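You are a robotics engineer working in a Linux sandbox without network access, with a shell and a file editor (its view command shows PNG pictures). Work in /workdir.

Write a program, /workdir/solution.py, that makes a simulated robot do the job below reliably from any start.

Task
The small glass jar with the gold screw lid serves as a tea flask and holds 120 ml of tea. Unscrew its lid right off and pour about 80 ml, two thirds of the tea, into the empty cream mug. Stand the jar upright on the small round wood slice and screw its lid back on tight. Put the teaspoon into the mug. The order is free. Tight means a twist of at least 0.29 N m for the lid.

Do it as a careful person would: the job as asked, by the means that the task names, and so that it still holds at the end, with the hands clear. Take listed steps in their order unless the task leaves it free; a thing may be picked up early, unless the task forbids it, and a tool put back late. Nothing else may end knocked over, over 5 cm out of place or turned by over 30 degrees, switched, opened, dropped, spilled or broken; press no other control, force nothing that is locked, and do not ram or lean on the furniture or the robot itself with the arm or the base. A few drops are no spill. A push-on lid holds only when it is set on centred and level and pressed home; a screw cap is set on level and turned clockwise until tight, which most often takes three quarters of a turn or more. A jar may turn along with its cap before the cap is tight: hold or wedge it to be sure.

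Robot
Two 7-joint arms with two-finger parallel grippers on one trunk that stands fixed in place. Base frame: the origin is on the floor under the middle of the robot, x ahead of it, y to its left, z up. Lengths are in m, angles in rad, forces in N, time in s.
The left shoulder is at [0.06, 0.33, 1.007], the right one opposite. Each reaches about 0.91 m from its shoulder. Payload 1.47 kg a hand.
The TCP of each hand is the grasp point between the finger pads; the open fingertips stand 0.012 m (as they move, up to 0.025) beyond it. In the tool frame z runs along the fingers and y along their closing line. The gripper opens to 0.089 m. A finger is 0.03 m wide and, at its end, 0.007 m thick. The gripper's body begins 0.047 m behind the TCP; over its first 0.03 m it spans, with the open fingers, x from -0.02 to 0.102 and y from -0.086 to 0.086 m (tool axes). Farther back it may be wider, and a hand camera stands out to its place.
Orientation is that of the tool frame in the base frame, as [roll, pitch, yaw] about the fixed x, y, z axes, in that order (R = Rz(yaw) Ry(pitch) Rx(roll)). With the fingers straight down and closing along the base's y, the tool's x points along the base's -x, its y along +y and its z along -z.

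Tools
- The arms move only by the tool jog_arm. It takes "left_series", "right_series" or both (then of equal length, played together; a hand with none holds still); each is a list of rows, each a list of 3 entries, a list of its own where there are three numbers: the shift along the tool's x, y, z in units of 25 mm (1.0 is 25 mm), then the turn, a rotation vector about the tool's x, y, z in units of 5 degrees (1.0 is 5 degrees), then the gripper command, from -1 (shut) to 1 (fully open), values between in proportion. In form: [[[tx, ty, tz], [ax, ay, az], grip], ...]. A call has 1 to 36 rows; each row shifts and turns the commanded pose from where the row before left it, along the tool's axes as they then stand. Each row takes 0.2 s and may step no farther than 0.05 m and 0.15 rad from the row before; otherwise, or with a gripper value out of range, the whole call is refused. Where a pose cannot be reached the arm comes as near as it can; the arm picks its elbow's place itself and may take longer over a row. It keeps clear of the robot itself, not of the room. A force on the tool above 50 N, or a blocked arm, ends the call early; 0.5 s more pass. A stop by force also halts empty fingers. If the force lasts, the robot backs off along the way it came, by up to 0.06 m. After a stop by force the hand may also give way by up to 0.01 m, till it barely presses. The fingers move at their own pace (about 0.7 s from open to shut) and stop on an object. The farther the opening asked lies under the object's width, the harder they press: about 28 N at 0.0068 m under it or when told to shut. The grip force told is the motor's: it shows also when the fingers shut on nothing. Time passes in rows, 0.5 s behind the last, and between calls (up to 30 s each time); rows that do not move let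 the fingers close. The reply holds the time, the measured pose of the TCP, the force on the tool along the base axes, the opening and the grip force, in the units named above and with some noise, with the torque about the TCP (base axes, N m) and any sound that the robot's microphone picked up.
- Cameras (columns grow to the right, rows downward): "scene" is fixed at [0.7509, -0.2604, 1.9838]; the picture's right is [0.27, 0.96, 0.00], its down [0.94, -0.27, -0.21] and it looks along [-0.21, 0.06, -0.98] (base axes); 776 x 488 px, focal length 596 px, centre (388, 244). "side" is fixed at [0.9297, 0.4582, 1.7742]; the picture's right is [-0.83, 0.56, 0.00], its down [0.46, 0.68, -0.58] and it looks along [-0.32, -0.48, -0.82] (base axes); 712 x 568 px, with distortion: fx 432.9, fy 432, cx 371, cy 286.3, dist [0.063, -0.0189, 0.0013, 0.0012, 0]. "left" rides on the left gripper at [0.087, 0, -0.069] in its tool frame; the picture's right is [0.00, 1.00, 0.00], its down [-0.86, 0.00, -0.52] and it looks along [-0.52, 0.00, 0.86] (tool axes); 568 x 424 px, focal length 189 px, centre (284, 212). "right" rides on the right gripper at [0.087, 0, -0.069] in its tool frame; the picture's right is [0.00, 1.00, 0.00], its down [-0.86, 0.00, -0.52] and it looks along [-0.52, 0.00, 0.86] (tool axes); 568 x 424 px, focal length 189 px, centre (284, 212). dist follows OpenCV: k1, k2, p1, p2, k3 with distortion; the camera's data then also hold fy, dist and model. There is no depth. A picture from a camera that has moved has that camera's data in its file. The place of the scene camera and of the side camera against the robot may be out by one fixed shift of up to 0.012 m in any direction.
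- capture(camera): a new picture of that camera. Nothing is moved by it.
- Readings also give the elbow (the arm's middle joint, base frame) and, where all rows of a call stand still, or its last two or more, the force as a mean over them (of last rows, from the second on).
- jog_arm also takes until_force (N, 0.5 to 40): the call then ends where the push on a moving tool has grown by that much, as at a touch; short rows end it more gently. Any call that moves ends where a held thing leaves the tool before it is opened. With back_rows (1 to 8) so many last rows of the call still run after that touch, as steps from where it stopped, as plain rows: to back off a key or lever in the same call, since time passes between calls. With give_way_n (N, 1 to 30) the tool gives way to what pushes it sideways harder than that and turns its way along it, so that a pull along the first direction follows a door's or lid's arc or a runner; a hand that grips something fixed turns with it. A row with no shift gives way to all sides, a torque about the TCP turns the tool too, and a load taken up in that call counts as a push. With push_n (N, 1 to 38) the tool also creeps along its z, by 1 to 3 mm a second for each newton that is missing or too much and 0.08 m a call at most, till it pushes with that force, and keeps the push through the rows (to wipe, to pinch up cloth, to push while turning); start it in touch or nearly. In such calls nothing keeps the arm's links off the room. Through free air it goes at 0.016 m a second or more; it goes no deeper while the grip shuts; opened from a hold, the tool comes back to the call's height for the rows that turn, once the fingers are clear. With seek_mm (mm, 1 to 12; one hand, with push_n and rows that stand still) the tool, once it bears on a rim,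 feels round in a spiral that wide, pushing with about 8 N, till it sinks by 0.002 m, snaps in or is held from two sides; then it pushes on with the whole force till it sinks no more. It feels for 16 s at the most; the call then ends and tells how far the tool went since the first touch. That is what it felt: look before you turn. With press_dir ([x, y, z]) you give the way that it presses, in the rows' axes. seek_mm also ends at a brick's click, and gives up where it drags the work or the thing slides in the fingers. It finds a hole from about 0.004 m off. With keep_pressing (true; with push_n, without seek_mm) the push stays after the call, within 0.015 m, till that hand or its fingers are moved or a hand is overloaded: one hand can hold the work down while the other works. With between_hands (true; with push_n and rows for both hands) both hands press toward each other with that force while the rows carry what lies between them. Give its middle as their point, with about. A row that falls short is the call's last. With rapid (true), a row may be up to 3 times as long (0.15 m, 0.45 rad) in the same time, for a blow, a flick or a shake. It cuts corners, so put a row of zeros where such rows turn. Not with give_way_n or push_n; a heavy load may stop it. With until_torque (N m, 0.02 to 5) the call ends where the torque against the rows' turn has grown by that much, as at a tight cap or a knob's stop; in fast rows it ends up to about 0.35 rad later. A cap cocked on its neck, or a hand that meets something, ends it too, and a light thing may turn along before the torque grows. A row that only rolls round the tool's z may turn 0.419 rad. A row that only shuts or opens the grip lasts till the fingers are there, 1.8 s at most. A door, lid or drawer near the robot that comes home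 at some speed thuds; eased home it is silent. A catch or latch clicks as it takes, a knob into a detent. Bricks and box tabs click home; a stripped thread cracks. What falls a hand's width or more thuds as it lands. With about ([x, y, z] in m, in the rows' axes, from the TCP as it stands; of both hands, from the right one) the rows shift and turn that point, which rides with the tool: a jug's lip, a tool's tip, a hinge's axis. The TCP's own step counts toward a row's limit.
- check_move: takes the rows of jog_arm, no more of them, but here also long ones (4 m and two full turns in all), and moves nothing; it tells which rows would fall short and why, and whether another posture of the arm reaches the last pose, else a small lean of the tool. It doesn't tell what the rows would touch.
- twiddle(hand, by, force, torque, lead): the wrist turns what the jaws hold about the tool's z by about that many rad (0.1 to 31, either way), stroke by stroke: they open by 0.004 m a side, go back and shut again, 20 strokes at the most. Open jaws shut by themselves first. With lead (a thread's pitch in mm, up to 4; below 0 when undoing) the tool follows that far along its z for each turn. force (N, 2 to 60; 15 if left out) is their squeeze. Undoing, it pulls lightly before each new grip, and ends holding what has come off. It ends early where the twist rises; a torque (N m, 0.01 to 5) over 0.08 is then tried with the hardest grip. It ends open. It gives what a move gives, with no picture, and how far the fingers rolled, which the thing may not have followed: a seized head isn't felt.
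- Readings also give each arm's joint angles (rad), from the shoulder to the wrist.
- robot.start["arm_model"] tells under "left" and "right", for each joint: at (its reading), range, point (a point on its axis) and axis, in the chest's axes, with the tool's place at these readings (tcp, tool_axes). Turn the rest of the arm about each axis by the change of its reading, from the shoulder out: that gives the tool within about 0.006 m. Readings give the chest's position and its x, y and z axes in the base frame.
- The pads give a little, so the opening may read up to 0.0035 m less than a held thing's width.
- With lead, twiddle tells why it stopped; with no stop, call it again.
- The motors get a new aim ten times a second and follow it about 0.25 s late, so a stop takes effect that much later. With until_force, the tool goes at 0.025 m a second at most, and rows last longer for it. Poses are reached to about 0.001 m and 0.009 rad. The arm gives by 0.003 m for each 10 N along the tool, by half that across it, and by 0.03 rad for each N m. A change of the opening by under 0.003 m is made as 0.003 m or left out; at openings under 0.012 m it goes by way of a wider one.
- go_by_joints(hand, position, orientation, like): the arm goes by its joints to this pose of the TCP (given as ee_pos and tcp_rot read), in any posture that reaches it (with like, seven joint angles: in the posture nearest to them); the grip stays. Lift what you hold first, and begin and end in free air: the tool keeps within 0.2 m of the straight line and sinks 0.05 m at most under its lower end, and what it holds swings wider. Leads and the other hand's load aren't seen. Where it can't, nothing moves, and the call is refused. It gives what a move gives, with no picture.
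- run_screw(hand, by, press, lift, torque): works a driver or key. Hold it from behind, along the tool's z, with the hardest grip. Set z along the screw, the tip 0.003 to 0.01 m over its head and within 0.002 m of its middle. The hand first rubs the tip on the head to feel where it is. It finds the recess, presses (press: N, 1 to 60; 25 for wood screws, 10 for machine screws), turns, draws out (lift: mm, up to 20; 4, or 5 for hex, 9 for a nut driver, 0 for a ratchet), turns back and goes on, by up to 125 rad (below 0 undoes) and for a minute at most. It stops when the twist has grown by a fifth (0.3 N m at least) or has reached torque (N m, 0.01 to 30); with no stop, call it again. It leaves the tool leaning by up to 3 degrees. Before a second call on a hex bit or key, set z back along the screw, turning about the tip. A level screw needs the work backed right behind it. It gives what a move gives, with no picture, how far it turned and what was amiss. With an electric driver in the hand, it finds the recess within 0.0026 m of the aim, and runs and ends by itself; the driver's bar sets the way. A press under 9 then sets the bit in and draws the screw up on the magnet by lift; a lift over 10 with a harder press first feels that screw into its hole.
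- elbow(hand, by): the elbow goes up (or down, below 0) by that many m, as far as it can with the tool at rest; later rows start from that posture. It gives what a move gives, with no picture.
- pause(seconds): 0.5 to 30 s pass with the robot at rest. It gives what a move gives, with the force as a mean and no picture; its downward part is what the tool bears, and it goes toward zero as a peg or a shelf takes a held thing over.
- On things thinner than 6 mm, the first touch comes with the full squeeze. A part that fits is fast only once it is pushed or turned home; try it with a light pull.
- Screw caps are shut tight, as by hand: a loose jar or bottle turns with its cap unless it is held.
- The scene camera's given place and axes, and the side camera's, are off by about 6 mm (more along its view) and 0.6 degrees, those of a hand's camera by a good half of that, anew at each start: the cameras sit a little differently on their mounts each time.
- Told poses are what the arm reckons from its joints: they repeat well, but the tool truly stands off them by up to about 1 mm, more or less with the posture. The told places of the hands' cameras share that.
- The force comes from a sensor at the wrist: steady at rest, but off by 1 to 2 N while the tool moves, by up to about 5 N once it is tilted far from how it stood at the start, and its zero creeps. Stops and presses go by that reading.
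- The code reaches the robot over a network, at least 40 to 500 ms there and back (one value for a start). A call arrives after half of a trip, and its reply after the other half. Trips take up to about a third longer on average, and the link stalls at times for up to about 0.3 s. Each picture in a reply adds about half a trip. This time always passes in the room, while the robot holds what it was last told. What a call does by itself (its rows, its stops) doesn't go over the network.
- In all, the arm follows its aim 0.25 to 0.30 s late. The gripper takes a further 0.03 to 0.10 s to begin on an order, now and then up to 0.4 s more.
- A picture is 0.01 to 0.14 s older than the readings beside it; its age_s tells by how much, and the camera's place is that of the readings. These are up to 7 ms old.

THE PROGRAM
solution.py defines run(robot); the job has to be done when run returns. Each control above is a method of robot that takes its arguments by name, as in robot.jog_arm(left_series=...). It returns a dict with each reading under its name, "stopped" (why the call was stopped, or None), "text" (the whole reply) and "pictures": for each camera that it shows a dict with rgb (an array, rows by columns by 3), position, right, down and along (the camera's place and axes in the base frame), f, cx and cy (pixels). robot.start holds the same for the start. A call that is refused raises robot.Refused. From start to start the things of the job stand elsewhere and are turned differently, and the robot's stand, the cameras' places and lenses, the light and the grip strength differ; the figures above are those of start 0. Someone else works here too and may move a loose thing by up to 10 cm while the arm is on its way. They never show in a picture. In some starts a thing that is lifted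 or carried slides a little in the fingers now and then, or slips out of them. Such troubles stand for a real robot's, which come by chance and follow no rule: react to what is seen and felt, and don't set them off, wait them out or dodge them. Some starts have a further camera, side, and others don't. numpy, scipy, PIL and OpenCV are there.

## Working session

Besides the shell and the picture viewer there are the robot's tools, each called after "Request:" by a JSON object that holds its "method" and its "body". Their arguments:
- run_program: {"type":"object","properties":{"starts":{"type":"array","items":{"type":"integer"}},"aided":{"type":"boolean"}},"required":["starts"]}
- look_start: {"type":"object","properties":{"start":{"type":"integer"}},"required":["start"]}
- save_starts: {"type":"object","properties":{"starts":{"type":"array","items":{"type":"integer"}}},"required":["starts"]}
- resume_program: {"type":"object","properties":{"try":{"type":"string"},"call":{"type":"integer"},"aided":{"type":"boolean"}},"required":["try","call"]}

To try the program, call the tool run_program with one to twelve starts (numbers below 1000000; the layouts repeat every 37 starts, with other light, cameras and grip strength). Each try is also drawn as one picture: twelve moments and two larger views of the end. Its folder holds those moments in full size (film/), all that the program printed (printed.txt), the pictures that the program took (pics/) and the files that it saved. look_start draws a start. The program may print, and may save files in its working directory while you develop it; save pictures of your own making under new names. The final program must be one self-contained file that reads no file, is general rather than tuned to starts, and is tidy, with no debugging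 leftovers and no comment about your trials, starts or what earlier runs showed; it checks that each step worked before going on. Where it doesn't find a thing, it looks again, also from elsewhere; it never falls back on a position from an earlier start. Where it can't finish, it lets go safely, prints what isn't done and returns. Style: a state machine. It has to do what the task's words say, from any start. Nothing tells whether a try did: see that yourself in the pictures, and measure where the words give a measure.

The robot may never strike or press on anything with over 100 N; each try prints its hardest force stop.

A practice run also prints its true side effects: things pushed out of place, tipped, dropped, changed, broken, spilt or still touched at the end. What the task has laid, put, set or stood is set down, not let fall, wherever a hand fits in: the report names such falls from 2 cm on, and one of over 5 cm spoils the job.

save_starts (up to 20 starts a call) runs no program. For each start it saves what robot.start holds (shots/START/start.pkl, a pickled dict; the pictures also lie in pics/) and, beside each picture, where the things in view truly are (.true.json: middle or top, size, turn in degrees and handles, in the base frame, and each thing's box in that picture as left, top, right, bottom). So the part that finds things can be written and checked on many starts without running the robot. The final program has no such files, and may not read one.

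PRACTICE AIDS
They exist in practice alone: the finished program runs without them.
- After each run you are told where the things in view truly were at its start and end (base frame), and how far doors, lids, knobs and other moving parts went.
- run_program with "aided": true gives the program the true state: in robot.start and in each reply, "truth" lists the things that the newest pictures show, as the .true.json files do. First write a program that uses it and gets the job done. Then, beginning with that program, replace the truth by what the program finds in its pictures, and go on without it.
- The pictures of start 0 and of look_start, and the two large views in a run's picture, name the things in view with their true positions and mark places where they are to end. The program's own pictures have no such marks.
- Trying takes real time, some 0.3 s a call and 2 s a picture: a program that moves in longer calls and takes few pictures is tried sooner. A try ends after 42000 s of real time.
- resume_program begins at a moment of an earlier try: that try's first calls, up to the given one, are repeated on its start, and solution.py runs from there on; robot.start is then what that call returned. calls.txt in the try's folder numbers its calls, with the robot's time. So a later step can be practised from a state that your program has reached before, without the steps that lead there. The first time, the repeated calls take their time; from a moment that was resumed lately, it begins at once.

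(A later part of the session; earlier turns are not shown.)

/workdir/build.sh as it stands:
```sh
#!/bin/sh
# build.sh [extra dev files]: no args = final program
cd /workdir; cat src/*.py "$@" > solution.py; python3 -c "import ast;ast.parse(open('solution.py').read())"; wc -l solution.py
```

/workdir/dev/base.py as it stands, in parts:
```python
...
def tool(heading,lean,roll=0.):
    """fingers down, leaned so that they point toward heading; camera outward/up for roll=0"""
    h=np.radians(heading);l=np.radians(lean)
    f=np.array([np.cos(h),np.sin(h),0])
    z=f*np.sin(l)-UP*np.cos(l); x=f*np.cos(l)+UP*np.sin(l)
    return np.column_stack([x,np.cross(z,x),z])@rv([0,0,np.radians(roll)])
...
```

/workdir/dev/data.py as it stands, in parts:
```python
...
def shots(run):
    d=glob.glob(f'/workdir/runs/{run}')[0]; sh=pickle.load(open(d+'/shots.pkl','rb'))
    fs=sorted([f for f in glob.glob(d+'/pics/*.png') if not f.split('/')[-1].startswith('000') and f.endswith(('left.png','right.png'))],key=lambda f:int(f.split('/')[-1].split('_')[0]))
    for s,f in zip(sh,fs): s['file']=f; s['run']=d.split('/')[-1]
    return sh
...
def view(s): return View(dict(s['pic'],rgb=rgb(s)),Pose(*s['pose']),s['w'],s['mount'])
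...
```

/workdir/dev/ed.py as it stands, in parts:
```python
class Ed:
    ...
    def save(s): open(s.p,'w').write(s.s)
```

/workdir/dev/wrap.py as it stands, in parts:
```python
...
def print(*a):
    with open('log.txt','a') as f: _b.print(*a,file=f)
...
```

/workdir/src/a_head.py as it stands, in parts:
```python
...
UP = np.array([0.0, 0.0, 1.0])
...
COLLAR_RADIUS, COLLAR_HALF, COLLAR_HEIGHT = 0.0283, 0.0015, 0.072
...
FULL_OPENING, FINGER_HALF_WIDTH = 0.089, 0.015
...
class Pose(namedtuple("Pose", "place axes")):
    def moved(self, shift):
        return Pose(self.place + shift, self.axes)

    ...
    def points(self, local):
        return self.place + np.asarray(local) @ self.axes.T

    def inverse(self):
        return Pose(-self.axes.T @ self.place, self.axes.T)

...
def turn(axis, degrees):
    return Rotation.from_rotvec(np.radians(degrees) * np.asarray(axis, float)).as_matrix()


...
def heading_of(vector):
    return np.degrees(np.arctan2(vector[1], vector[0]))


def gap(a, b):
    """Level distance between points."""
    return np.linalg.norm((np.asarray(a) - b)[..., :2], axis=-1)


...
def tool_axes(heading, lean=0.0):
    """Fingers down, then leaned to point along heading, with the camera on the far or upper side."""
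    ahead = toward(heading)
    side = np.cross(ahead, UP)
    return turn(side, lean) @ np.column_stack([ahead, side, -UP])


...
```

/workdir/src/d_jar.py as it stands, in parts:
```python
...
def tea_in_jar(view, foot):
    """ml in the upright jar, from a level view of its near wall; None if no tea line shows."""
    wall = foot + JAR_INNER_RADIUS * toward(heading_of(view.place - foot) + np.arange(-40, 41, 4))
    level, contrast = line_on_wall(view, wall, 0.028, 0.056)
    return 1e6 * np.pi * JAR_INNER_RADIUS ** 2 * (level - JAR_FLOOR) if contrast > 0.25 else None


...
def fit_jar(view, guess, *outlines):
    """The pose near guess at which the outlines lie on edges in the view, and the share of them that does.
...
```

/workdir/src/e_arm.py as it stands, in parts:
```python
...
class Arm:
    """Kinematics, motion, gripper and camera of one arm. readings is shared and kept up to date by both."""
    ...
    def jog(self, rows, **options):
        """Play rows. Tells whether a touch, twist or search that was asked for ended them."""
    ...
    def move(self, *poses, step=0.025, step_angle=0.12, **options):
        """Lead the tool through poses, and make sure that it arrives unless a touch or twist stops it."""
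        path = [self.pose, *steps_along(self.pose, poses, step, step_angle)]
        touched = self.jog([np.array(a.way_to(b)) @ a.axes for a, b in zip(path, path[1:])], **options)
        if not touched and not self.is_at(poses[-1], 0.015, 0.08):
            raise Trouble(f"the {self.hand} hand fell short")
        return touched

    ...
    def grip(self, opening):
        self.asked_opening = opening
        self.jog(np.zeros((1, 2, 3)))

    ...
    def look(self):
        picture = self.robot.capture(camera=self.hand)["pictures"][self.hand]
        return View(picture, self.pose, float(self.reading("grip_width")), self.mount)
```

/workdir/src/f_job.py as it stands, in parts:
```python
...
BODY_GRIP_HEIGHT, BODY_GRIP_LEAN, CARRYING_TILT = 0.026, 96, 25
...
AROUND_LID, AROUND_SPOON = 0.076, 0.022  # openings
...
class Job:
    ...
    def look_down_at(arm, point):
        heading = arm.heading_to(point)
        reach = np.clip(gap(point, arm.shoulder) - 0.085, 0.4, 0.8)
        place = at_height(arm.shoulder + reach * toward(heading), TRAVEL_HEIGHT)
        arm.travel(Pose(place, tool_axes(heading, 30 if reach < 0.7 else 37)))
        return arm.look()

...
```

```bash
cd /workdir; grep -E "^(10[6-9]|11[0-7]|17[0-9]) " runs/020_start19/log.txt | cut -c1-300; ls runs/020_start19/film runs/020_start19/pics
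```

```text
106 [1512] 192.7 stand_jar jog r 5  [0.6105, -0.2464, 0.9875] [-3.138, 0.0, 0.155] F [0.2, 0.7, -0.3] T [-0.11, 0.02, -0.02] w 0.0576 28.3 q [0.08, 0.28, 0.08, 1.62, -0.02, 1.24, 0.01] 
107 LOOK stand_jar right button jar [0.608, -0.246, 0.935] t0 y154.0 lid [0.608, -0.247, 0.975] t0 y-156.0 teaspoon [0.648, 0.163, 0.757] t0 y14.0
108 [1519] 195.4 stand_jar jog r 9  [0.708, -0.2339, 0.8794] [3.14, 0.002, 0.147] F [0.2, 0.4, 0.2] T [-0.06, 0.01, -0.01] w 0.0576 26.7 q [0.11, 0.73, 0.06, 1.25, -0.05, 1.17, 0.03] 
109 [1523] 197.0 stand_jar jog r 1  [0.7069, -0.234, 0.8806] [3.14, 0.004, 0.147] F [0.2, 0.5, -0.1] T [-0.09, 0.03, -0.01] w 0.0576 28.0 q [0.11, 0.72, 0.06, 1.25, -0.05, 1.17, 0.03] 
110 LOOK stand_jar right button jar [0.705, -0.234, 0.828] t0 y153.0 lid [0.705, -0.234, 0.868] t0 y-157.0 teaspoon [0.648, 0.163, 0.757] t0 y14.0
111 [1533] 201.0 stand_jar jog r 23 {'until_force': 4} [0.7088, -0.2341, 0.8546] [3.14, 0.002, 0.147] F [0.1, 0.6, -0.2] T [-0.12, -0.03, -0.01] w 0.0576 27.4 q [0.11, 0.76, 0.06, 1.28, -0.05, 1.11, 0.03] STOP stopped in row 16 (right hand): the force on the tool changed by as mu
112 [1537] 202.9 stand_jar jog r 1  [0.7086, -0.2343, 0.8542] [3.138, 0.0, 0.147] F [0.2, -0.1, 0.7] T [-0.17, -0.01, 0.0] w 0.0756 0.7 q [0.11, 0.75, 0.06, 1.28, -0.05, 1.11, 0.03] 
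113 [1540] 204.7 stand_jar jog r 6  [0.7069, -0.2335, 0.9858] [-3.14, -0.002, 0.155] F [-0.1, 0.4, -0.2] T [-0.06, -0.03, 0.0] w 0.0756 0.1 q [0.11, 0.7, 0.07, 1.0, -0.04, 1.44, 0.01] 
114 [1541] 205.7 stand_jar jog r 1  [0.707, -0.2337, 0.9862] [-3.14, -0.002, 0.155] F [0.0, 0.6, -0.1] T [-0.1, -0.01, -0.01] w 0.0883 0.0 q [0.11, 0.7, 0.07, 1.0, -0.04, 1.44, 0.01] 
115 [1544] 207.9 stand_jar go_ r 0  [0.6238, -0.2454, 0.9599] [3.14, -0.522, 0.152] F [0.0, 0.9, 0.7] T [-0.07, 0.06, -0.05] w 0.0883 0.0 q [0.07, 0.06, 0.08, 2.21, -0.01, 0.35, 0.0] 
116 LOOK stand_jar right button jar [0.708, -0.248, 0.802] t0 y153.0 lid [0.708, -0.248, 0.842] t0 y-157.0 teaspoon [0.648, 0.163, 0.757] t0 y14.0
117 [1547] 210.3 stand_jar go_ r 0  [0.56, -0.42, 1.0] [-3.136, -0.609, -0.004] F [0.0, 0.5, 0.6] T [0.0, 0.07, -0.03] w 0.0883 0.1 q [-0.19, -0.22, 0.0, 2.43, 0.32, 0.35, -0.46] 
170 LOOK stand_jar right button jar [0.59, -0.252, 0.933] t1 y134.0 lid [0.59, -0.251, 0.973] t1 y-176.0 teaspoon [0.648, 0.163, 0.757] t0 y14.0
171 [1667] 288.1 stand_jar jog r 10  [0.708, -0.2341, 0.8797] [3.138, -0.002, 0.15] F [-0.7, 0.4, -2.0] T [-0.11, -0.07, -0.01] w 0.0571 27.3 q [0.16, 0.73, -0.01, 1.25, 0.0, 1.16, -0.0] 
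172 LOOK stand_jar right button jar [0.708, -0.234, 0.827] t1 y134.0 lid [0.708, -0.234, 0.867] t1 y-176.0 teaspoon [0.648, 0.163, 0.757] t0 y14.0
173 [1676] 292.2 stand_jar jog r 23 {'until_force': 4} [0.7083, -0.2339, 0.8551] [3.136, 0.002, 0.15] F [0.0, 0.5, 0.2] T [-0.09, 0.01, -0.01] w 0.0571 28.2 q [0.16, 0.75, -0.01, 1.28, 0.0, 1.11, -0.0] STOP stopped in row 16 (right hand): the force on the tool changed by as mu
174 [1678] 293.2 stand_jar jog r 1  [0.7082, -0.234, 0.8546] [3.138, 0.002, 0.15] F [0.0, 0.8, -1.4] T [-0.04, 0.01, -0.01] w 0.0761 0.0 q [0.16, 0.75, -0.01, 1.28, 0.0, 1.11, -0.0] 
175 [1681] 295.1 stand_jar jog r 6  [0.7074, -0.2341, 0.9871] [-3.14, 0.0, 0.148] F [0.0, 0.6, -0.7] T [-0.1, 0.0, -0.01] w 0.0761 0.0 q [0.15, 0.7, -0.01, 0.99, 0.01, 1.45, -0.0] 
176 [1683] 296.1 stand_jar jog r 1  [0.7077, -0.234, 0.988] [-3.14, -0.002, 0.15] F [-0.2, 0.7, -0.2] T [-0.12, -0.04, 0.0] w 0.0888 0.1 q [0.15, 0.7, -0.01, 0.99, 0.01, 1.45, -0.0] 
177 [1685] 298.3 stand_jar go_ r 0  [0.6241, -0.2468, 0.9606] [3.142, -0.524, 0.147] F [0.1, 1.0, 0.5] T [-0.07, 0.07, -0.05] w 0.0888 0.0 q [0.16, 0.05, -0.01, 2.21, -0.0, 0.35, 0.0] 
178 LOOK stand_jar right button jar [0.723, -0.274, 0.801] t28 y136.0 lid [0.731, -0.291, 0.836] t28 y-174.0 teaspoon [0.648, 0.163, 0.757] t0 y14.0
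179 [1689] 300.7 stand_jar go_ r 0  [0.5605, -0.4196, 0.9997] [-3.142, -0.61, -0.004] F [0.0, 0.5, 0.7] T [0.01, 0.08, -0.02] w 0.0888 0.1 q [-0.18, -0.22, 0.0, 2.43, 0.31, 0.35, -0.44] 
runs/020_start19/film:
00_0s.png
01_25s.png
02_50s.png
03_87s.png
04_125s.png
05_168s.png
06_212s.png
07_267s.png
08_332s.png
09_412s.png
10_513s.png
11_629s.png

runs/020_start19/pics:
000_left.json
000_left.png
000_right.json
000_right.png
000_scene.json
000_scene.png
000_side.json
000_side.png
002_left.json
002_left.png
004_left.json
004_left.png
007_right.json
007_right.png
009_right.json
009_right.png
012_left.json
012_left.png
014_left.json
014_left.png
016_right.json
016_right.png
019_right.json
019_right.png
021_left.json
021_left.png
025_right.json
025_right.png
029_right.json
029_right.png
032_right.json
032_right.png
043_left.json
043_left.png
054_left.json
054_left.png
062_left.json
062_left.png
068_left.json
068_left.png
071_left.json
071_left.png
075_left.json
075_left.png
078_left.json
078_left.png
082_left.json
082_left.png
087_left.json
087_left.png
100_left.json
100_left.png
118_left.json
118_left.png
129_right.json
129_right.png
132_right.json
132_right.png
139_right.json
139_right.png
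147_left.json
147_left.png
149_left.json
149_left.png
151_right.json
151_right.png
154_right.json
154_right.png
156_right.json
156_right.png
159_left.json
159_left.png
163_left.json
163_left.png
166_left.json
166_left.png
168_left.json
168_left.png
170_left.json
170_left.png
172_left.json
172_left.png
175_right.json
175_right.png
177_right.json
177_right.png
179_right.json
179_right.png
181_right.json
181_right.png
183_left.json
183_left.png
187_right.json
187_right.png
190_right.json
190_right.png
192_right.json
192_right.png
199_right.json
199_right.png
201_right.json
201_right.png
208_right.json
208_right.png
215_left.json
215_left.png
217_left.json
217_left.png
219_right.json
219_right.png
222_right.json
222_right.png
224_right.json
224_right.png
227_left.json
227_left.png
230_left.json
230_left.png
234_left.json
234_left.png
236_left.json
236_left.png
238_left.json
238_left.png
240_left.json
240_left.png
242_right.json
242_right.png
244_right.json
244_right.png
246_right.json
246_right.png
248_right.json
248_right.png
251_right.json
251_right.png
254_right.json
254_right.png
261_left.json
261_left.png
263_left.json
263_left.png
266_right.json
266_right.png
268_right.json
268_right.png
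270_right.json
270_right.png
273_left.json
273_left.png
276_right.json
276_right.png
279_left.json
279_left.png
282_left.json
282_left.png
284_left.json
284_left.png
286_left.json
286_left.png
288_right.json
288_right.png
290_right.json
290_right.png
292_right.json
292_right.png
294_right.json
294_right.png
296_right.json
296_right.png
299_right.json
299_right.png
307_left.json
307_left.png
309_left.json
309_left.png
311_right.json
311_right.png
313_right.json
313_right.png
315_right.json
315_right.png
319_left.json
319_left.png
322_right.json
322_right.png
325_left.json
325_left.png
327_left.json
327_left.png
329_left.json
329_left.png
331_left.json
331_left.png
333_right.json
333_right.png
335_right.json
335_right.png
338_right.json
338_right.png
340_right.json
340_right.png
342_right.json
342_right.png
345_right.json
345_right.png
352_left.json
352_left.png
354_left.json
354_left.png
356_right.json
356_right.png
359_right.json
359_right.png
361_right.json
361_right.png
364_left.json
364_left.png
367_right.json
367_right.png
370_left.json
370_left.png
372_left.json
372_left.png
374_left.json
374_left.png
376_left.json
376_left.png
379_right.json
379_right.png
381_right.json
381_right.png
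383_right.json
383_right.png
385_right.json
385_right.png
387_right.json
387_right.png
390_right.json
390_right.png
397_left.json
397_left.png
399_left.json
399_left.png
402_right.json
402_right.png
404_right.json
404_right.png
406_right.json
406_right.png
409_left.json
409_left.png
412_left.json
412_left.png
415_left.json
415_left.png
417_left.json
417_left.png
419_left.json
419_left.png
422_left.json
422_left.png
424_right.json
424_right.png
426_right.json
426_right.png
428_right.json
428_right.png
430_right.json
430_right.png
432_right.json
432_right.png
435_right.json
435_right.png
438_left.json
438_left.png
446_left.json
446_left.png
453_left.json
453_left.png
```

```bash
cd /workdir && cat > dev/x3.py <<'EOF'
_ai=Arm.__init__
def _init(self,robot,hand,readings):
    robot.start=dict(robot.start); robot.start.setdefault('pictures',{})
    if hand not in robot.start['pictures']: robot.start['pictures']=dict(robot.start['pictures'],**robot.r.capture(camera=hand)['pictures'])
    _ai(self,robot,hand,readings)
Arm.__init__=_init
def _hook(job):
    def go():
        L,R=job.arms; R.asked_opening=0
        def lk():
            R.look(); print('   slice',_TR.get('birch slice'))
        g=R.pose; lk()
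        R.grip(AROUND_LID); lk()
        R.move(g.moved(UP*0.132)); lk()
        R.grip(FULL_OPENING); lk()
        job.look_down_at(R,np.array([0.708,-0.234,0.758])); lk()
    job.run=go
EOF
./build.sh dev/wrap.py dev/x3.py; grep -nE "SIGHT.*slice|Trouble" runs/020_start19/log.txt | head -20; grep -nE "SIGHT.*(slice| jar )|Trouble" runs/020_start28/log.txt | head -20
```

```text
1446 solution.py
24:   SIGHT survey slice fit 0.93 [0.708, -0.232] err [1.0, 2.0]
135:   SIGHT stand_jar slice fit 0.92 [0.708, -0.233] err [1.0, 0.7]
139:   SIGHT stand_jar slice fit 0.54 [0.718, -0.069] err [11.3, 165.3]
148:Trouble in stand_jar: the jar has moved
172:   SIGHT survey slice fit 0.58 [0.99, 0.609] err [283.0, 844.3]
176:   SIGHT survey slice fit 0.50 [0.994, 0.605] err [287.0, 839.6]
193:   SIGHT survey slice fit 0.50 [0.994, 0.605] err [286.7, 840.3]
197:   SIGHT survey slice fit 0.42 [0.994, 0.604] err [287.4, 839.0]
214:   SIGHT stand_jar slice fit 0.90 [0.708, -0.234] err [1.0, 1.0]
217:   SIGHT stand_jar slice fit 0.53 [0.711, -0.078] err [3.7, 157.2]
226:Trouble in stand_jar: the jar has moved
250:   SIGHT survey slice fit 0.56 [0.99, 0.609] err [283.0, 843.3]
254:   SIGHT survey slice fit 0.46 [0.995, 0.605] err [287.7, 838.6]
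271:   SIGHT survey slice fit 0.51 [0.707, -0.231] err [0.3, 2.7]
275:   SIGHT survey slice fit 0.60 [0.708, -0.233] err [1.0, 1.4]
280:Trouble in take_jar: the slice has not been found
304:   SIGHT survey slice fit 0.56 [0.709, -0.232] err [1.7, 2.0]
308:   SIGHT survey slice fit 0.57 [0.707, -0.233] err [0.3, 1.3]
325:   SIGHT survey slice fit 0.55 [0.708, -0.232] err [1.0, 2.0]
329:   SIGHT survey slice fit 0.55 [0.709, -0.233] err [1.7, 1.4]
18:   SIGHT survey jar fit 0.81 [0.706, -0.429] err [-2.0, 1.3]
20:   SIGHT survey slice fit 0.93 [0.655, -0.139] err [-1.3, 1.3]
27:   SIGHT take_jar jar fit 0.89 [0.707, -0.427] err [-0.7, 2.7]
30:   SIGHT take_jar jar fit 0.69 [0.707, -0.429] err [-1.4, 1.4]
124:   SIGHT stand_jar slice fit 0.93 [0.655, -0.139] err [-1.3, 0.6]
127:   SIGHT stand_jar slice fit 0.35 [0.74, -0.027] err [84.0, 113.1]
135:   SIGHT stand_jar jar fit 0.85 [0.659, -0.153] err [-2.7, 1.3]
136:Trouble in stand_jar: the jar has moved
150:   SIGHT survey jar fit 0.77 [0.663, -0.154] err [1.4, 0.0]
152:   SIGHT survey slice fit 0.58 [0.99, 0.606] err [334.0, 746.1]
156:   SIGHT survey slice fit 0.44 [0.995, 0.601] err [338.7, 740.7]
173:   SIGHT survey slice fit 0.41 [0.995, 0.601] err [339.0, 741.2]
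177:   SIGHT survey slice fit 0.39 [0.996, 0.6] err [339.7, 739.8]
184:   SIGHT take_jar jar fit 0.69 [0.66, -0.153] err [-2.0, 1.3]
187:   SIGHT take_jar jar fit 0.68 [0.66, -0.153] err [-2.0, 0.6]
194:   SIGHT stand_jar slice fit 0.92 [0.655, -0.139] err [-1.3, 0.6]
197:   SIGHT stand_jar slice fit 0.36 [0.74, -0.027] err [83.9, 112.6]
205:   SIGHT stand_jar jar fit 0.85 [0.656, -0.139] err [-2.0, 0.3]
206:   SIGHT stand_jar slice fit 0.30 [0.551, -0.12] err [-104.6, 20.0]
```

Request:
{"method": "resume_program", "body": {"try": "020_start19", "call": 111, "aided": true}}

```text
start 19: the program ran to its end; ended at 209 s after 12 calls; force stops 0; side effects: none; picture: runs/021_start19/film.png
truly, at the start (base frame, m): button jar middle [0.754, -0.412, 0.794], turned 135.0 degrees; mug middle [0.691, -0.059, 0.797], turned 156.0 degrees; birch slice middle [0.707, -0.234, 0.754], turned -1.0 degrees; teaspoon middle [0.648, 0.163, 0.757], turned 14.0 degrees
truly, at the end (base frame, m): button jar middle [0.709, -0.249, 0.802], turned 154.0 degrees; mug middle [0.691, -0.059, 0.797], turned 156.0 degrees; birch slice middle [0.707, -0.234, 0.754], turned 0.0 degrees; teaspoon middle [0.648, 0.163, 0.757], turned 14.0 degrees; lid middle [0.709, -0.249, 0.842], turned -157.0 degrees; plywood plaque middle [0.83, 0.56, 0.752], turned -87.0 degrees; bead dish middle [0.705, -0.58, 0.77], turned -90.0 degrees; plywood gift tag middle [0.826, 0.665, 0.752], turned -109.0 degrees; floral sheet middle [0.998, -0.366, 0.751], its own corners [[0.854, -0.358, 0.75], [0.951, -0.51, 0.75], [1.149, -0.383, 0.75], [1.052, -0.231, 0.755]], 100% lying open
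truly, parts that move: planner back cover turns from 0 (shut) to 190 (open) degrees: 184.8 at the start, 184.8 to 184.8 on the way, 184.8 at the end; top right pedestal drawer slides from 0 (shut) to 393 (open) mm: 0 at the start, 0 to 0 on the way, 0 at the end; planner front cover turns from -2 (shut) to 190 (open) degrees: 184.8 at the start, 184.8 to 184.8 on the way, 184.8 at the end
```

```bash
cd /workdir && cut -c1-200 runs/021_start19/log.txt | grep -v "^   slice"
```

```text
1 LOOK ? right button jar [0.707, -0.234, 0.802] t0 y153.0 lid [0.707, -0.234, 0.842] t0 y-157.0 teaspoon [0.648, 0.163, 0.757] t0 y14.0
2 [987] 202.6 ? jog r 1  [0.7086, -0.2336, 0.8543] [3.141, 0.002, 0.155] F [-0.1, 0.7, -1.4] T [-0.04, 0.0, -0.01] w 0.0751 0.1 q [0.1, 0.75, 0.06, 1.28, -0.05, 1.11, 0.02] 
3 LOOK ? right button jar [0.708, -0.245, 0.804] t5 y154.0 lid [0.708, -0.242, 0.844] t5 y-157.0 teaspoon [0.648, 0.163, 0.757] t0 y14.0
4 [991] 204.7 ? jog r 6  [0.7084, -0.2346, 0.9867] [3.14, -0.002, 0.147] F [0.0, 0.7, -0.5] T [-0.12, -0.01, 0.0] w 0.0756 0.1 q [0.11, 0.7, 0.06, 0.99, -0.04, 1.45, 0.02] 
5 LOOK ? right button jar [0.709, -0.249, 0.802] t0 y154.0 lid [0.709, -0.249, 0.842] t0 y-157.0 teaspoon [0.648, 0.163, 0.757] t0 y14.0
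6 [993] 205.9 ? jog r 1  [0.7084, -0.2346, 0.9874] [3.14, -0.003, 0.145] F [0.0, 0.5, 0.0] T [-0.09, -0.01, -0.01] w 0.0883 0.2 q [0.11, 0.7, 0.06, 0.98, -0.04, 1.45, 0.02] 
7 LOOK ? right button jar [0.709, -0.249, 0.802] t0 y154.0 lid [0.709, -0.249, 0.842] t0 y-157.0 teaspoon [0.648, 0.163, 0.757] t0 y14.0
8 [996] 208.4 ? go_ r 0  [0.624, -0.2461, 0.9607] [-3.14, -0.522, 0.147] F [0.0, 1.0, 0.6] T [-0.07, 0.07, -0.06] w 0.0883 0.1 q [0.07, 0.05, 0.08, 2.21, -0.0, 0.35, 0.0] 
9 LOOK ? right button jar [0.709, -0.249, 0.802] t0 y154.0 lid [0.709, -0.249, 0.842] t0 y-157.0 teaspoon [0.648, 0.163, 0.757] t0 y14.0
10 LOOK ? right button jar [0.709, -0.249, 0.802] t0 y154.0 lid [0.709, -0.249, 0.842] t0 y-157.0 teaspoon [0.648, 0.163, 0.757] t0 y14.0
```

```bash
cd /workdir && ls runs/021_start19/pics/*.png | tail -9; python3 -c "
from PIL import Image
import glob
fs=sorted(glob.glob('runs/021_start19/pics/*right.png'))[-6:-3]
print(fs)
ims=[Image.open(f).crop((184,170,384,370)).resize((600,600),Image.LANCZOS) for f in fs]
m=Image.new('RGB',(1800,600))
for i,im in enumerate(ims): m.paste(im,(600*i,0))
m.save('/tmp/m.png')"
```

```text
runs/021_start19/pics/136_left.png
runs/021_start19/pics/137_right.png
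runs/021_start19/pics/138_right.png
runs/021_start19/pics/140_right.png
runs/021_start19/pics/142_right.png
runs/021_start19/pics/144_right.png
runs/021_start19/pics/146_right.png
runs/021_start19/pics/147_right.png
['runs/021_start19/pics/138_right.png', 'runs/021_start19/pics/140_right.png', 'runs/021_start19/pics/142_right.png']
```

View /tmp/m.png

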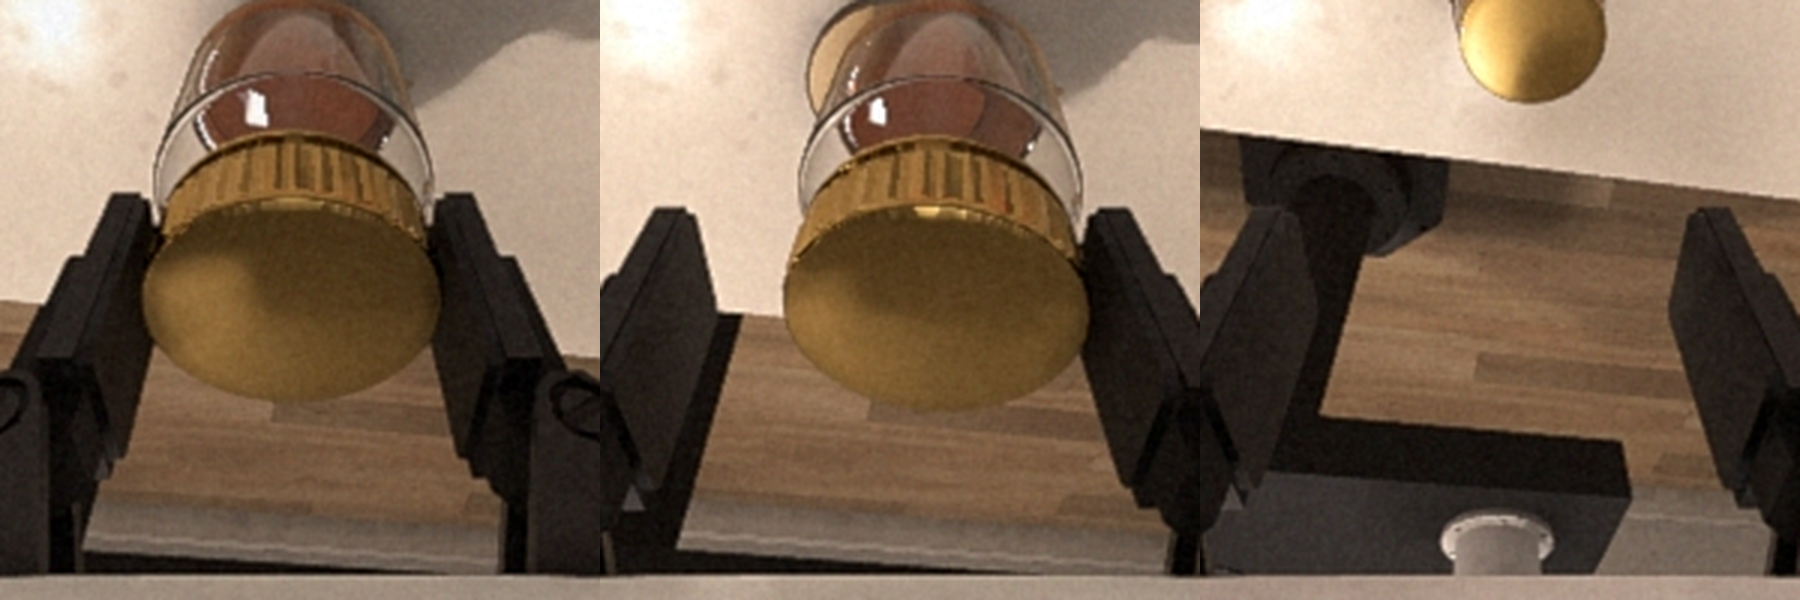

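```bash
cd /workdir && python3 - <<'EOF'
s=open('dev/x3.py').read()
i=s.index("        def lk():")
s=s[:i]+'''        lk=R.look
        g=R.pose
        for w in (0.061,0.0645,0.068):
            R.grip(w); lk()
        R.jog(np.zeros((10,2,3))); lk()
        R.grip(0.076); lk()
        R.jog(np.zeros((10,2,3))); lk()
        R.move(g.moved(UP*0.004),step=0.002); lk()
        R.move(g.moved(UP*0.01),step=0.002); lk()
        R.move(g.moved(UP*0.03),step=0.005); lk()
    job.run=go
'''
open('dev/x3.py','w').write(s)
EOF
./build.sh dev/wrap.py dev/x3.py
```

```text
1449 solution.py
```

Request:
{"method": "resume_program", "body": {"try": "020_start19", "call": 111, "aided": true}}

```text
start 19: the program ran to its end; ended at 218 s after 20 calls; force stops 0; side effects: none; picture: runs/022_start19/film.png
truly, at the start (base frame, m): button jar middle [0.754, -0.412, 0.794], turned 135.0 degrees; mug middle [0.691, -0.059, 0.797], turned 156.0 degrees; birch slice middle [0.707, -0.234, 0.754], turned -1.0 degrees; teaspoon middle [0.648, 0.163, 0.757], turned 14.0 degrees
truly, at the end (base frame, m): button jar middle [0.707, -0.234, 0.802], turned 153.0 degrees; mug middle [0.691, -0.059, 0.797], turned 156.0 degrees; birch slice middle [0.707, -0.234, 0.754], turned -1.0 degrees; teaspoon middle [0.648, 0.163, 0.757], turned 14.0 degrees; lid middle [0.707, -0.234, 0.842], turned -157.0 degrees; floral sheet middle [0.998, -0.366, 0.751], its own corners [[0.854, -0.358, 0.75], [0.951, -0.51, 0.75], [1.149, -0.383, 0.75], [1.052, -0.231, 0.755]], 100% lying open; planner back cover middle [1.033, -0.218, 0.755], turned to 184.8 degrees (shut 0.0, open 190.0); disc planner middle [1.031, -0.119, 0.766], turned -89.0 degrees; bead dish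 middle [0.705, -0.58, 0.77], turned -90.0 degrees; striped divider middle [1.029, -0.392, 0.752], its own corners [[0.918, -0.3, 0.754], [0.905, -0.479, 0.751], [1.14, -0.496, 0.751], [1.152, -0.316, 0.752]], 100% lying open; tree page middle [1.03, -0.391, 0.751], its own corners [[0.919, -0.299, 0.753], [0.907, -0.479, 0.751], [1.141, -0.495, 0.751], [1.154, -0.316, 0.752]], 100% lying open; card list page middle [0.998, -0.014, 0.758], its own corners [[0.876, 0.076, 0.754], [0.884, -0.104, 0.762], [1.119, -0.093, 0.763], [1.111, 0.086, 0.754]], 100% lying open; cards divider middle [0.999, -0.014, 0.757], its own corners [[0.877, 0.074, 0.753], [0.887, -0.106, 0.762], [1.121, -0.093, 0.762], [1.111, 0.087, 0.753]], 100% lying open; card list page middle [1.0, -0.015, 0.758], its own corners [[0.877, 0.073, 0.753], [0.888, -0.106, 0.762], [1.123, -0.091, 0.762], [1.111, 0.088, 0.753]], 100% lying open; budget divider middle [1.036, -0.395, 0.751], its own corners [[0.924, -0.303, 0.753], [0.912, -0.483, 0.751], [1.146, -0.498, 0.75], [1.158, -0.319, 0.751]], 100% lying open; plywood plaque middle [0.83, 0.56, 0.752], turned -87.0 degrees
truly, parts that move: planner back cover turns from 0 (shut) to 190 (open) degrees: 184.8 at the start, 184.8 to 184.8 on the way, 184.8 at the end
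```

```bash
cd /workdir && sed -E 's/ q \[.*//; s/teaspoon.*//' runs/022_start19/log.txt | cut -c1-200
```

```text
1 [12] 202.6 ? jog r 1  [0.709, -0.234, 0.8548] [3.14, 0.002, 0.155] F [0.0, 0.7, 0.0] T [-0.1, -0.01, -0.01] w 0.0605 0.0
2 LOOK ? right button jar [0.707, -0.234, 0.802] t0 y153.0 lid [0.707, -0.234, 0.842] t0 y-157.0 
3 [14] 203.7 ? jog r 1  [0.7089, -0.234, 0.8546] [3.14, 0.002, 0.155] F [0.0, 0.7, -0.2] T [-0.11, 0.0, -0.01] w 0.0643 0.1
4 LOOK ? right button jar [0.707, -0.234, 0.802] t0 y153.0 lid [0.707, -0.234, 0.842] t0 y-157.0 
5 [16] 205.2 ? jog r 1  [0.7089, -0.234, 0.8547] [3.14, 0.002, 0.155] F [0.0, 0.7, -0.1] T [-0.13, 0.0, 0.0] w 0.0677 0.0
6 LOOK ? right button jar [0.707, -0.234, 0.802] t0 y153.0 lid [0.707, -0.234, 0.842] t0 y-157.0 
7 [20] 208.1 ? jog r 10  [0.7089, -0.234, 0.8547] [3.14, 0.002, 0.155] F [0.0, 0.8, -0.1] T [-0.13, -0.01, 0.0] w 0.0677 0.1
8 LOOK ? right button jar [0.707, -0.234, 0.802] t0 y153.0 lid [0.707, -0.234, 0.842] t0 y-157.0 
9 [23] 209.3 ? jog r 1  [0.7089, -0.234, 0.8547] [3.14, 0.002, 0.155] F [-0.1, 0.8, -0.1] T [-0.12, -0.02, -0.01] w 0.0756 0.0
10 LOOK ? right button jar [0.707, -0.234, 0.802] t0 y153.0 lid [0.707, -0.234, 0.842] t0 y-157.0 
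11 [27] 212.2 ? jog r 10  [0.7089, -0.234, 0.8547] [3.14, 0.002, 0.155] F [0.0, 0.9, -0.1] T [-0.14, 0.0, 0.0] w 0.0756 0.1
12 LOOK ? right button jar [0.707, -0.234, 0.802] t0 y153.0 lid [0.707, -0.234, 0.842] t0 y-157.0 
13 [30] 214.4 ? jog r 3  [0.7088, -0.234, 0.8577] [3.14, 0.002, 0.147] F [-0.3, 0.8, -0.2] T [-0.13, -0.05, 0.0] w 0.0756 0.1
14 LOOK ? right button jar [0.707, -0.234, 0.802] t0 y153.0 lid [0.707, -0.234, 0.842] t0 y-157.0 
15 [33] 216.1 ? jog r 4  [0.708, -0.2337, 0.8643] [3.14, 0.002, 0.147] F [-0.3, 0.6, -0.2] T [-0.1, -0.06, -0.01] w 0.0756 0.1
16 LOOK ? right button jar [0.707, -0.234, 0.802] t0 y153.0 lid [0.707, -0.234, 0.842] t0 y-157.0 
17 [35] 217.9 ? jog r 5  [0.7087, -0.2339, 0.8854] [3.14, 0.0, 0.147] F [-0.1, 0.8, -0.1] T [-0.13, -0.02, 0.0] w 0.0756 0.1
18 LOOK ? right button jar [0.707, -0.234, 0.802] t0 y153.0 lid [0.707, -0.234, 0.842] t0 y-157.0 
```

```bash
cd /workdir && cat dev/ed.py dev/data.py dev/evt.py | head -120; grep -h "SIGHT gold hand_over" runs/019_*/log.txt runs/020_*/log.txt; grep -h "The mug holds" runs/019_*/log.txt runs/020_*/log.txt
```

```text
class Ed:
    def __init__(s,p): s.p='/workdir/src/'+p; s.s=open(s.p).read()
    def rep(s,a,b):
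        assert s.s.count(a)==1,(s.s.count(a),a); s.s=s.s.replace(a,b); s.save()
    def between(s,a,b,new):
        i=s.s.index(a); j=s.s.index(b,i); s.s=s.s[:i]+new+s.s[j:]; s.save()
    def save(s): open(s.p,'w').write(s.s)
import pickle,glob,numpy as np,sys,cv2
sys.path.insert(0,'/workdir/dev')
from vis import row,col,save
np.set_printoptions(precision=3,suppress=True,linewidth=200)
for f in sorted(glob.glob('/workdir/src/*.py')): exec(compile(open(f).read(),f,'exec'))
def true_place(T,n):
    t=T[{'jar':'button jar','slice':'birch slice','mug':'mug','spoon':'teaspoon','dish':'bead dish'}[n]]; p=np.array(t['centre'])
    if n=='mug': p=p-0.019*toward(t['yaw'])
    return at_height(p,DESK)
def load9(s):
    sh=pickle.load(open(f'/workdir/runs/009_start{s}/shots.pkl','rb'))[:8]
    err={h:M0+mount_error([View(c,Pose(*pose),0.089,M0) for tag,k,c,pose,T in sh[:2] if k==h]) for h in HANDS}
    return [(tag,View(c,Pose(*pose),0.089 if i<7 else 0.022,err[h]),T,c) for i,(tag,h,c,pose,T) in enumerate(sh)]
S9=(0,3,8,10,11,12,16,22,26,31)
M0=np.array([0.0866,0,-0.07])
import time,copy
def blank(vs,p,r):
    o=[]
    for v in vs:
        w=copy.copy(v); w.clear=v.clear.copy(); cv2.fillConvexPoly(w.clear,cv2.convexHull(v.pixels(p+r*toward(np.arange(0,360,20))).astype(np.int32)),0); o.append(w)
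    return o
from PIL import Image
def shots(run):
    d=glob.glob(f'/workdir/runs/{run}')[0]; sh=pickle.load(open(d+'/shots.pkl','rb'))
    fs=sorted([f for f in glob.glob(d+'/pics/*.png') if not f.split('/')[-1].startswith('000') and f.endswith(('left.png','right.png'))],key=lambda f:int(f.split('/')[-1].split('_')[0]))
    for s,f in zip(sh,fs): s['file']=f; s['run']=d.split('/')[-1]
    return sh
def rgb(s): return np.array(Image.open(s['file']).convert('RGB'))
def view(s): return View(dict(s['pic'],rgb=rgb(s)),Pose(*s['pose']),s['w'],s['mount'])
def lab(im,t):
    im=np.ascontiguousarray(im); cv2.putText(im,t,(3,12),0,0.42,(0,255,0)); return im
def sheet(ims,n): save(col([row(ims[i:i+n]) for i in range(0,len(ims),n)]))
exec(open('/workdir/dev/data.py').read())
NOM=Pose(np.array([0,0,BODY_GRIP_HEIGHT]),tool_axes(0,BODY_GRIP_LEAN)).inverse()
def held(runs):
    for d in sorted(sum([glob.glob(f'/workdir/runs/{p}*') for p in runs],[])):
        sh=shots(d.split('/')[-1]); h=[s['hand'] for s in sh if s['state']=='hand_over']
        if h: yield d.split('/')[-1],[s for s in sh if s['hand']==h[-1] and s['jih'] and 0.06<s['w']<0.071]
def pitch(p): d=NOM.inverse()@p; return np.degrees(d.axes[0,2])
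def tilt(s,p): return np.degrees(np.arccos((Pose(*s['pose'])@p).axes[2,2]))
if __name__=='__main__':
  for r,S in held(sys.argv[1:]):
    o=[]
    for i,s in enumerate(S):
        v=view(s); on=(i==0 or s['state'] in('tighten','take_back'))
        p=v.tool.inverse()@fit_jar(v,v.tool@Pose(*s['jih']),*([collar_outline,lid_outline] if on else [collar_outline]))[0]
        t=s['truth']['button jar']['tilt']; c=(NOM.inverse()@p).points(UP*0.072)*1000
        o.append('%s%.1f(%.1f)'%(s['state'][0],pitch(p),c[0])+('[%.1f]'%(t-tilt(s,NOM)) if t>30 else '[t%d]'%t))
    print(r[:3],r[9:],*o)
   SIGHT gold hand_over 2 fit 0.46 d [2.4, 0.4, 0.3] [-1.9, -0.3] err [2.5, 1.7, 1.3]
   SIGHT gold hand_over 2 fit 0.43 d [2.6, -0.2, 1.4] [-3.2, -0.3] err [3.6, -2.0, 1.4]
   SIGHT gold hand_over 2 fit 0.42 d [3.1, 1.1, -0.1] [-2.4, 0.2] err [3.2, -3.1, 0.9]
   SIGHT gold hand_over 2 fit 0.49 d [4.3, -0.7, 1.1] [-2.5, -0.1] err [3.9, 3.3, 1.1]
   SIGHT gold hand_over 2 fit 0.43 d [3.1, -1.3, 2.8] [-2.2, 0.0] err [2.6, -2.8, 1.8]
   SIGHT gold hand_over 2 fit 0.42 d [2.0, -1.0, 1.7] [-2.3, -0.3] err [2.2, -2.8, 1.8]
   SIGHT gold hand_over 2 fit 0.50 d [4.6, 1.6, 1.0] [-3.5, -0.1] err [4.2, 4.6, 2.0]
   SIGHT gold hand_over 2 fit 0.49 d [0.5, 0.6, 2.0] [-1.9, 0.2] err [1.0, 2.5, 1.0]
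   SIGHT gold hand_over 2 fit 0.49 d [-0.9, -0.0, -2.5] [4.3, 0.1] err [-1.9, 2.2, -3.4]
   SIGHT gold hand_over 2 fit 0.49 d [1.1, 3.1, -1.1] [3.3, -0.4] err [-0.6, 3.2, -1.0]
   SIGHT gold hand_over 2 fit 0.54 d [1.9, 3.5, 1.0] [-2.5, -0.2] err [2.9, -1.4, 2.0]
   SIGHT gold hand_over 2 fit 0.51 d [0.9, 0.4, -2.2] [3.8, -0.2] err [-2.9, 1.4, -2.1]
   SIGHT gold hand_over 2 fit 0.51 d [-0.2, 1.6, -1.0] [3.7, -0.8] err [-1.6, 2.2, -0.9]
   SIGHT gold hand_over 2 fit 0.47 d [0.9, 0.9, -1.6] [4.1, 0.0] err [-0.7, 1.8, -0.5]
   SIGHT gold hand_over 2 fit 0.52 d [0.2, 0.6, 1.3] [-2.8, -0.4] err [2.1, -1.7, 1.3]
   SIGHT gold hand_over 2 fit 0.53 d [0.9, 0.8, -3.8] [4.7, 0.1] err [-1.1, 1.9, -2.7]
   SIGHT gold hand_over 2 fit 0.56 d [2.4, 0.1, 2.7] [-2.1, 0.0] err [3.0, -2.3, 1.7]
   SIGHT gold hand_over 2 fit 0.53 d [-0.2, 0.1, -2.7] [4.3, 0.2] err [-2.3, 1.9, -2.6]
The mug holds about 76 ml of the jar's 122 ml.
The mug holds about 87 ml of the jar's 121 ml.
The mug holds about 80 ml of the jar's 122 ml.
The mug holds about 92 ml of the jar's 121 ml.
The mug holds about 78 ml of the jar's 121 ml.
The mug holds about 77 ml of the jar's 120 ml.
The mug holds about 89 ml of the jar's 121 ml.
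The mug holds about 82 ml of the jar's 120 ml.
The mug holds about 73 ml of the jar's 129 ml.
The mug holds about 79 ml of the jar's 129 ml.
The mug holds about 67 ml of the jar's 129 ml.
The mug holds about 78 ml of the jar's 129 ml.
The mug holds about 83 ml of the jar's 120 ml.
The mug holds about 77 ml of the jar's 129 ml.
The mug holds about 80 ml of the jar's 129 ml.
The mug holds about 76 ml of the jar's 128 ml.
The mug holds about 79 ml of the jar's 128 ml.
The mug holds about 73 ml of the jar's 129 ml.
The mug holds about 80 ml of the jar's 129 ml.
The mug holds about 83 ml of the jar's 120 ml.
The mug holds about 75 ml of the jar's 130 ml.
The mug holds about 79 ml of the jar's 130 ml.
The mug holds about 74 ml of the jar's 122 ml.
The mug holds about 83 ml of the jar's 122 ml.
The mug holds about 75 ml of the jar's 129 ml.
The mug holds about 81 ml of the jar's 129 ml.
```

```bash
cd /workdir && cat > /tmp/h.py <<'EOF'
exec(open('/workdir/dev/data.py').read())
near=np.array([-COLLAR_RADIUS,0,COLLAR_HEIGHT])
for d in sorted(glob.glob('/workdir/runs/01[6-9]*')+glob.glob('/workdir/runs/020*')):
    try: sh=[s for s in shots(d.split('/')[-1]) if s['state']=='hand_over']
    except Exception: continue
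    for s in sh:
        v=view(s); shown=(v.tool@Pose(np.array([-0.045,0,BODY_GRIP_HEIGHT]),tool_axes(0,BODY_GRIP_LEAN)).inverse()); shown=Pose(shown.place+UP*0.055,turn(UP,heading_of(shown.axes[:,0])))
        jar,f=fit_jar(v,shown,collar_outline,lid_outline)
        ray=jar.points(near)-v.place
        foot=v.place+ray*gap(shown.points(near),v.place)/gap(ray,0)-shown.axes@near
        t=s['truth']['button jar']
        print(s['run'],s['hand'][0],'tea %.1f'%(tea_in_jar(v,foot) or 0),'dz %.1f'%((foot[2]+0.044-t['centre'][2])*1000),'tilt',t['tilt'],'pitch %.1f'%np.degrees((shown.inverse()@jar).axes[0,2]))
EOF
python3 /tmp/h.py
```

```text
018_start0 l tea 123.1 dz 0.2 tilt 0 pitch 4.1
018_start38 l tea 122.4 dz -0.7 tilt 0 pitch 4.0
018_start40 r tea 126.2 dz 0.2 tilt 1 pitch -2.8
018_start41 l tea 123.1 dz -0.6 tilt 0 pitch -2.3
018_start48 r tea 121.6 dz 0.8 tilt 1 pitch 3.4
018_start53 l tea 125.5 dz -0.9 tilt 0 pitch -4.8
018_start63 l tea 124.7 dz -0.6 tilt 0 pitch -2.4
018_start69 l tea 122.4 dz 0.5 tilt 0 pitch 3.7
019_start25 r tea 123.9 dz -0.3 tilt 0 pitch -2.0
019_start32 l tea 123.9 dz -0.2 tilt 1 pitch 3.1
019_start35 l tea 123.1 dz -0.2 tilt 0 pitch 4.2
019_start42 r tea 123.1 dz -0.5 tilt 0 pitch 4.2
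019_start54 l tea 122.4 dz 0.7 tilt 0 pitch 4.5
019_start59 l tea 121.6 dz 0.7 tilt 0 pitch 4.4
019_start61 r tea 128.6 dz -1.3 tilt 1 pitch -4.3
019_start77 r tea 123.1 dz -0.0 tilt 0 pitch 3.6
020_start10 l tea 121.6 dz -0.9 tilt 0 pitch 4.3
020_start19 l tea 124.7 dz 0.3 tilt 1 pitch 3.3
020_start27 l tea 123.9 dz 0.3 tilt 0 pitch -2.5
020_start28 l tea 123.1 dz -0.3 tilt 0 pitch 3.8
020_start34 l tea 122.4 dz 1.1 tilt 1 pitch 3.7
020_start36 l tea 122.4 dz 1.3 tilt 0 pitch 4.1
020_start49 l tea 123.9 dz -0.2 tilt 0 pitch -2.8
020_start58 l tea 122.4 dz -0.3 tilt 0 pitch 4.8
020_start68 l tea 123.9 dz 0.3 tilt 0 pitch -2.3
020_start88 l tea 123.1 dz -0.5 tilt 0 pitch 4.3
```

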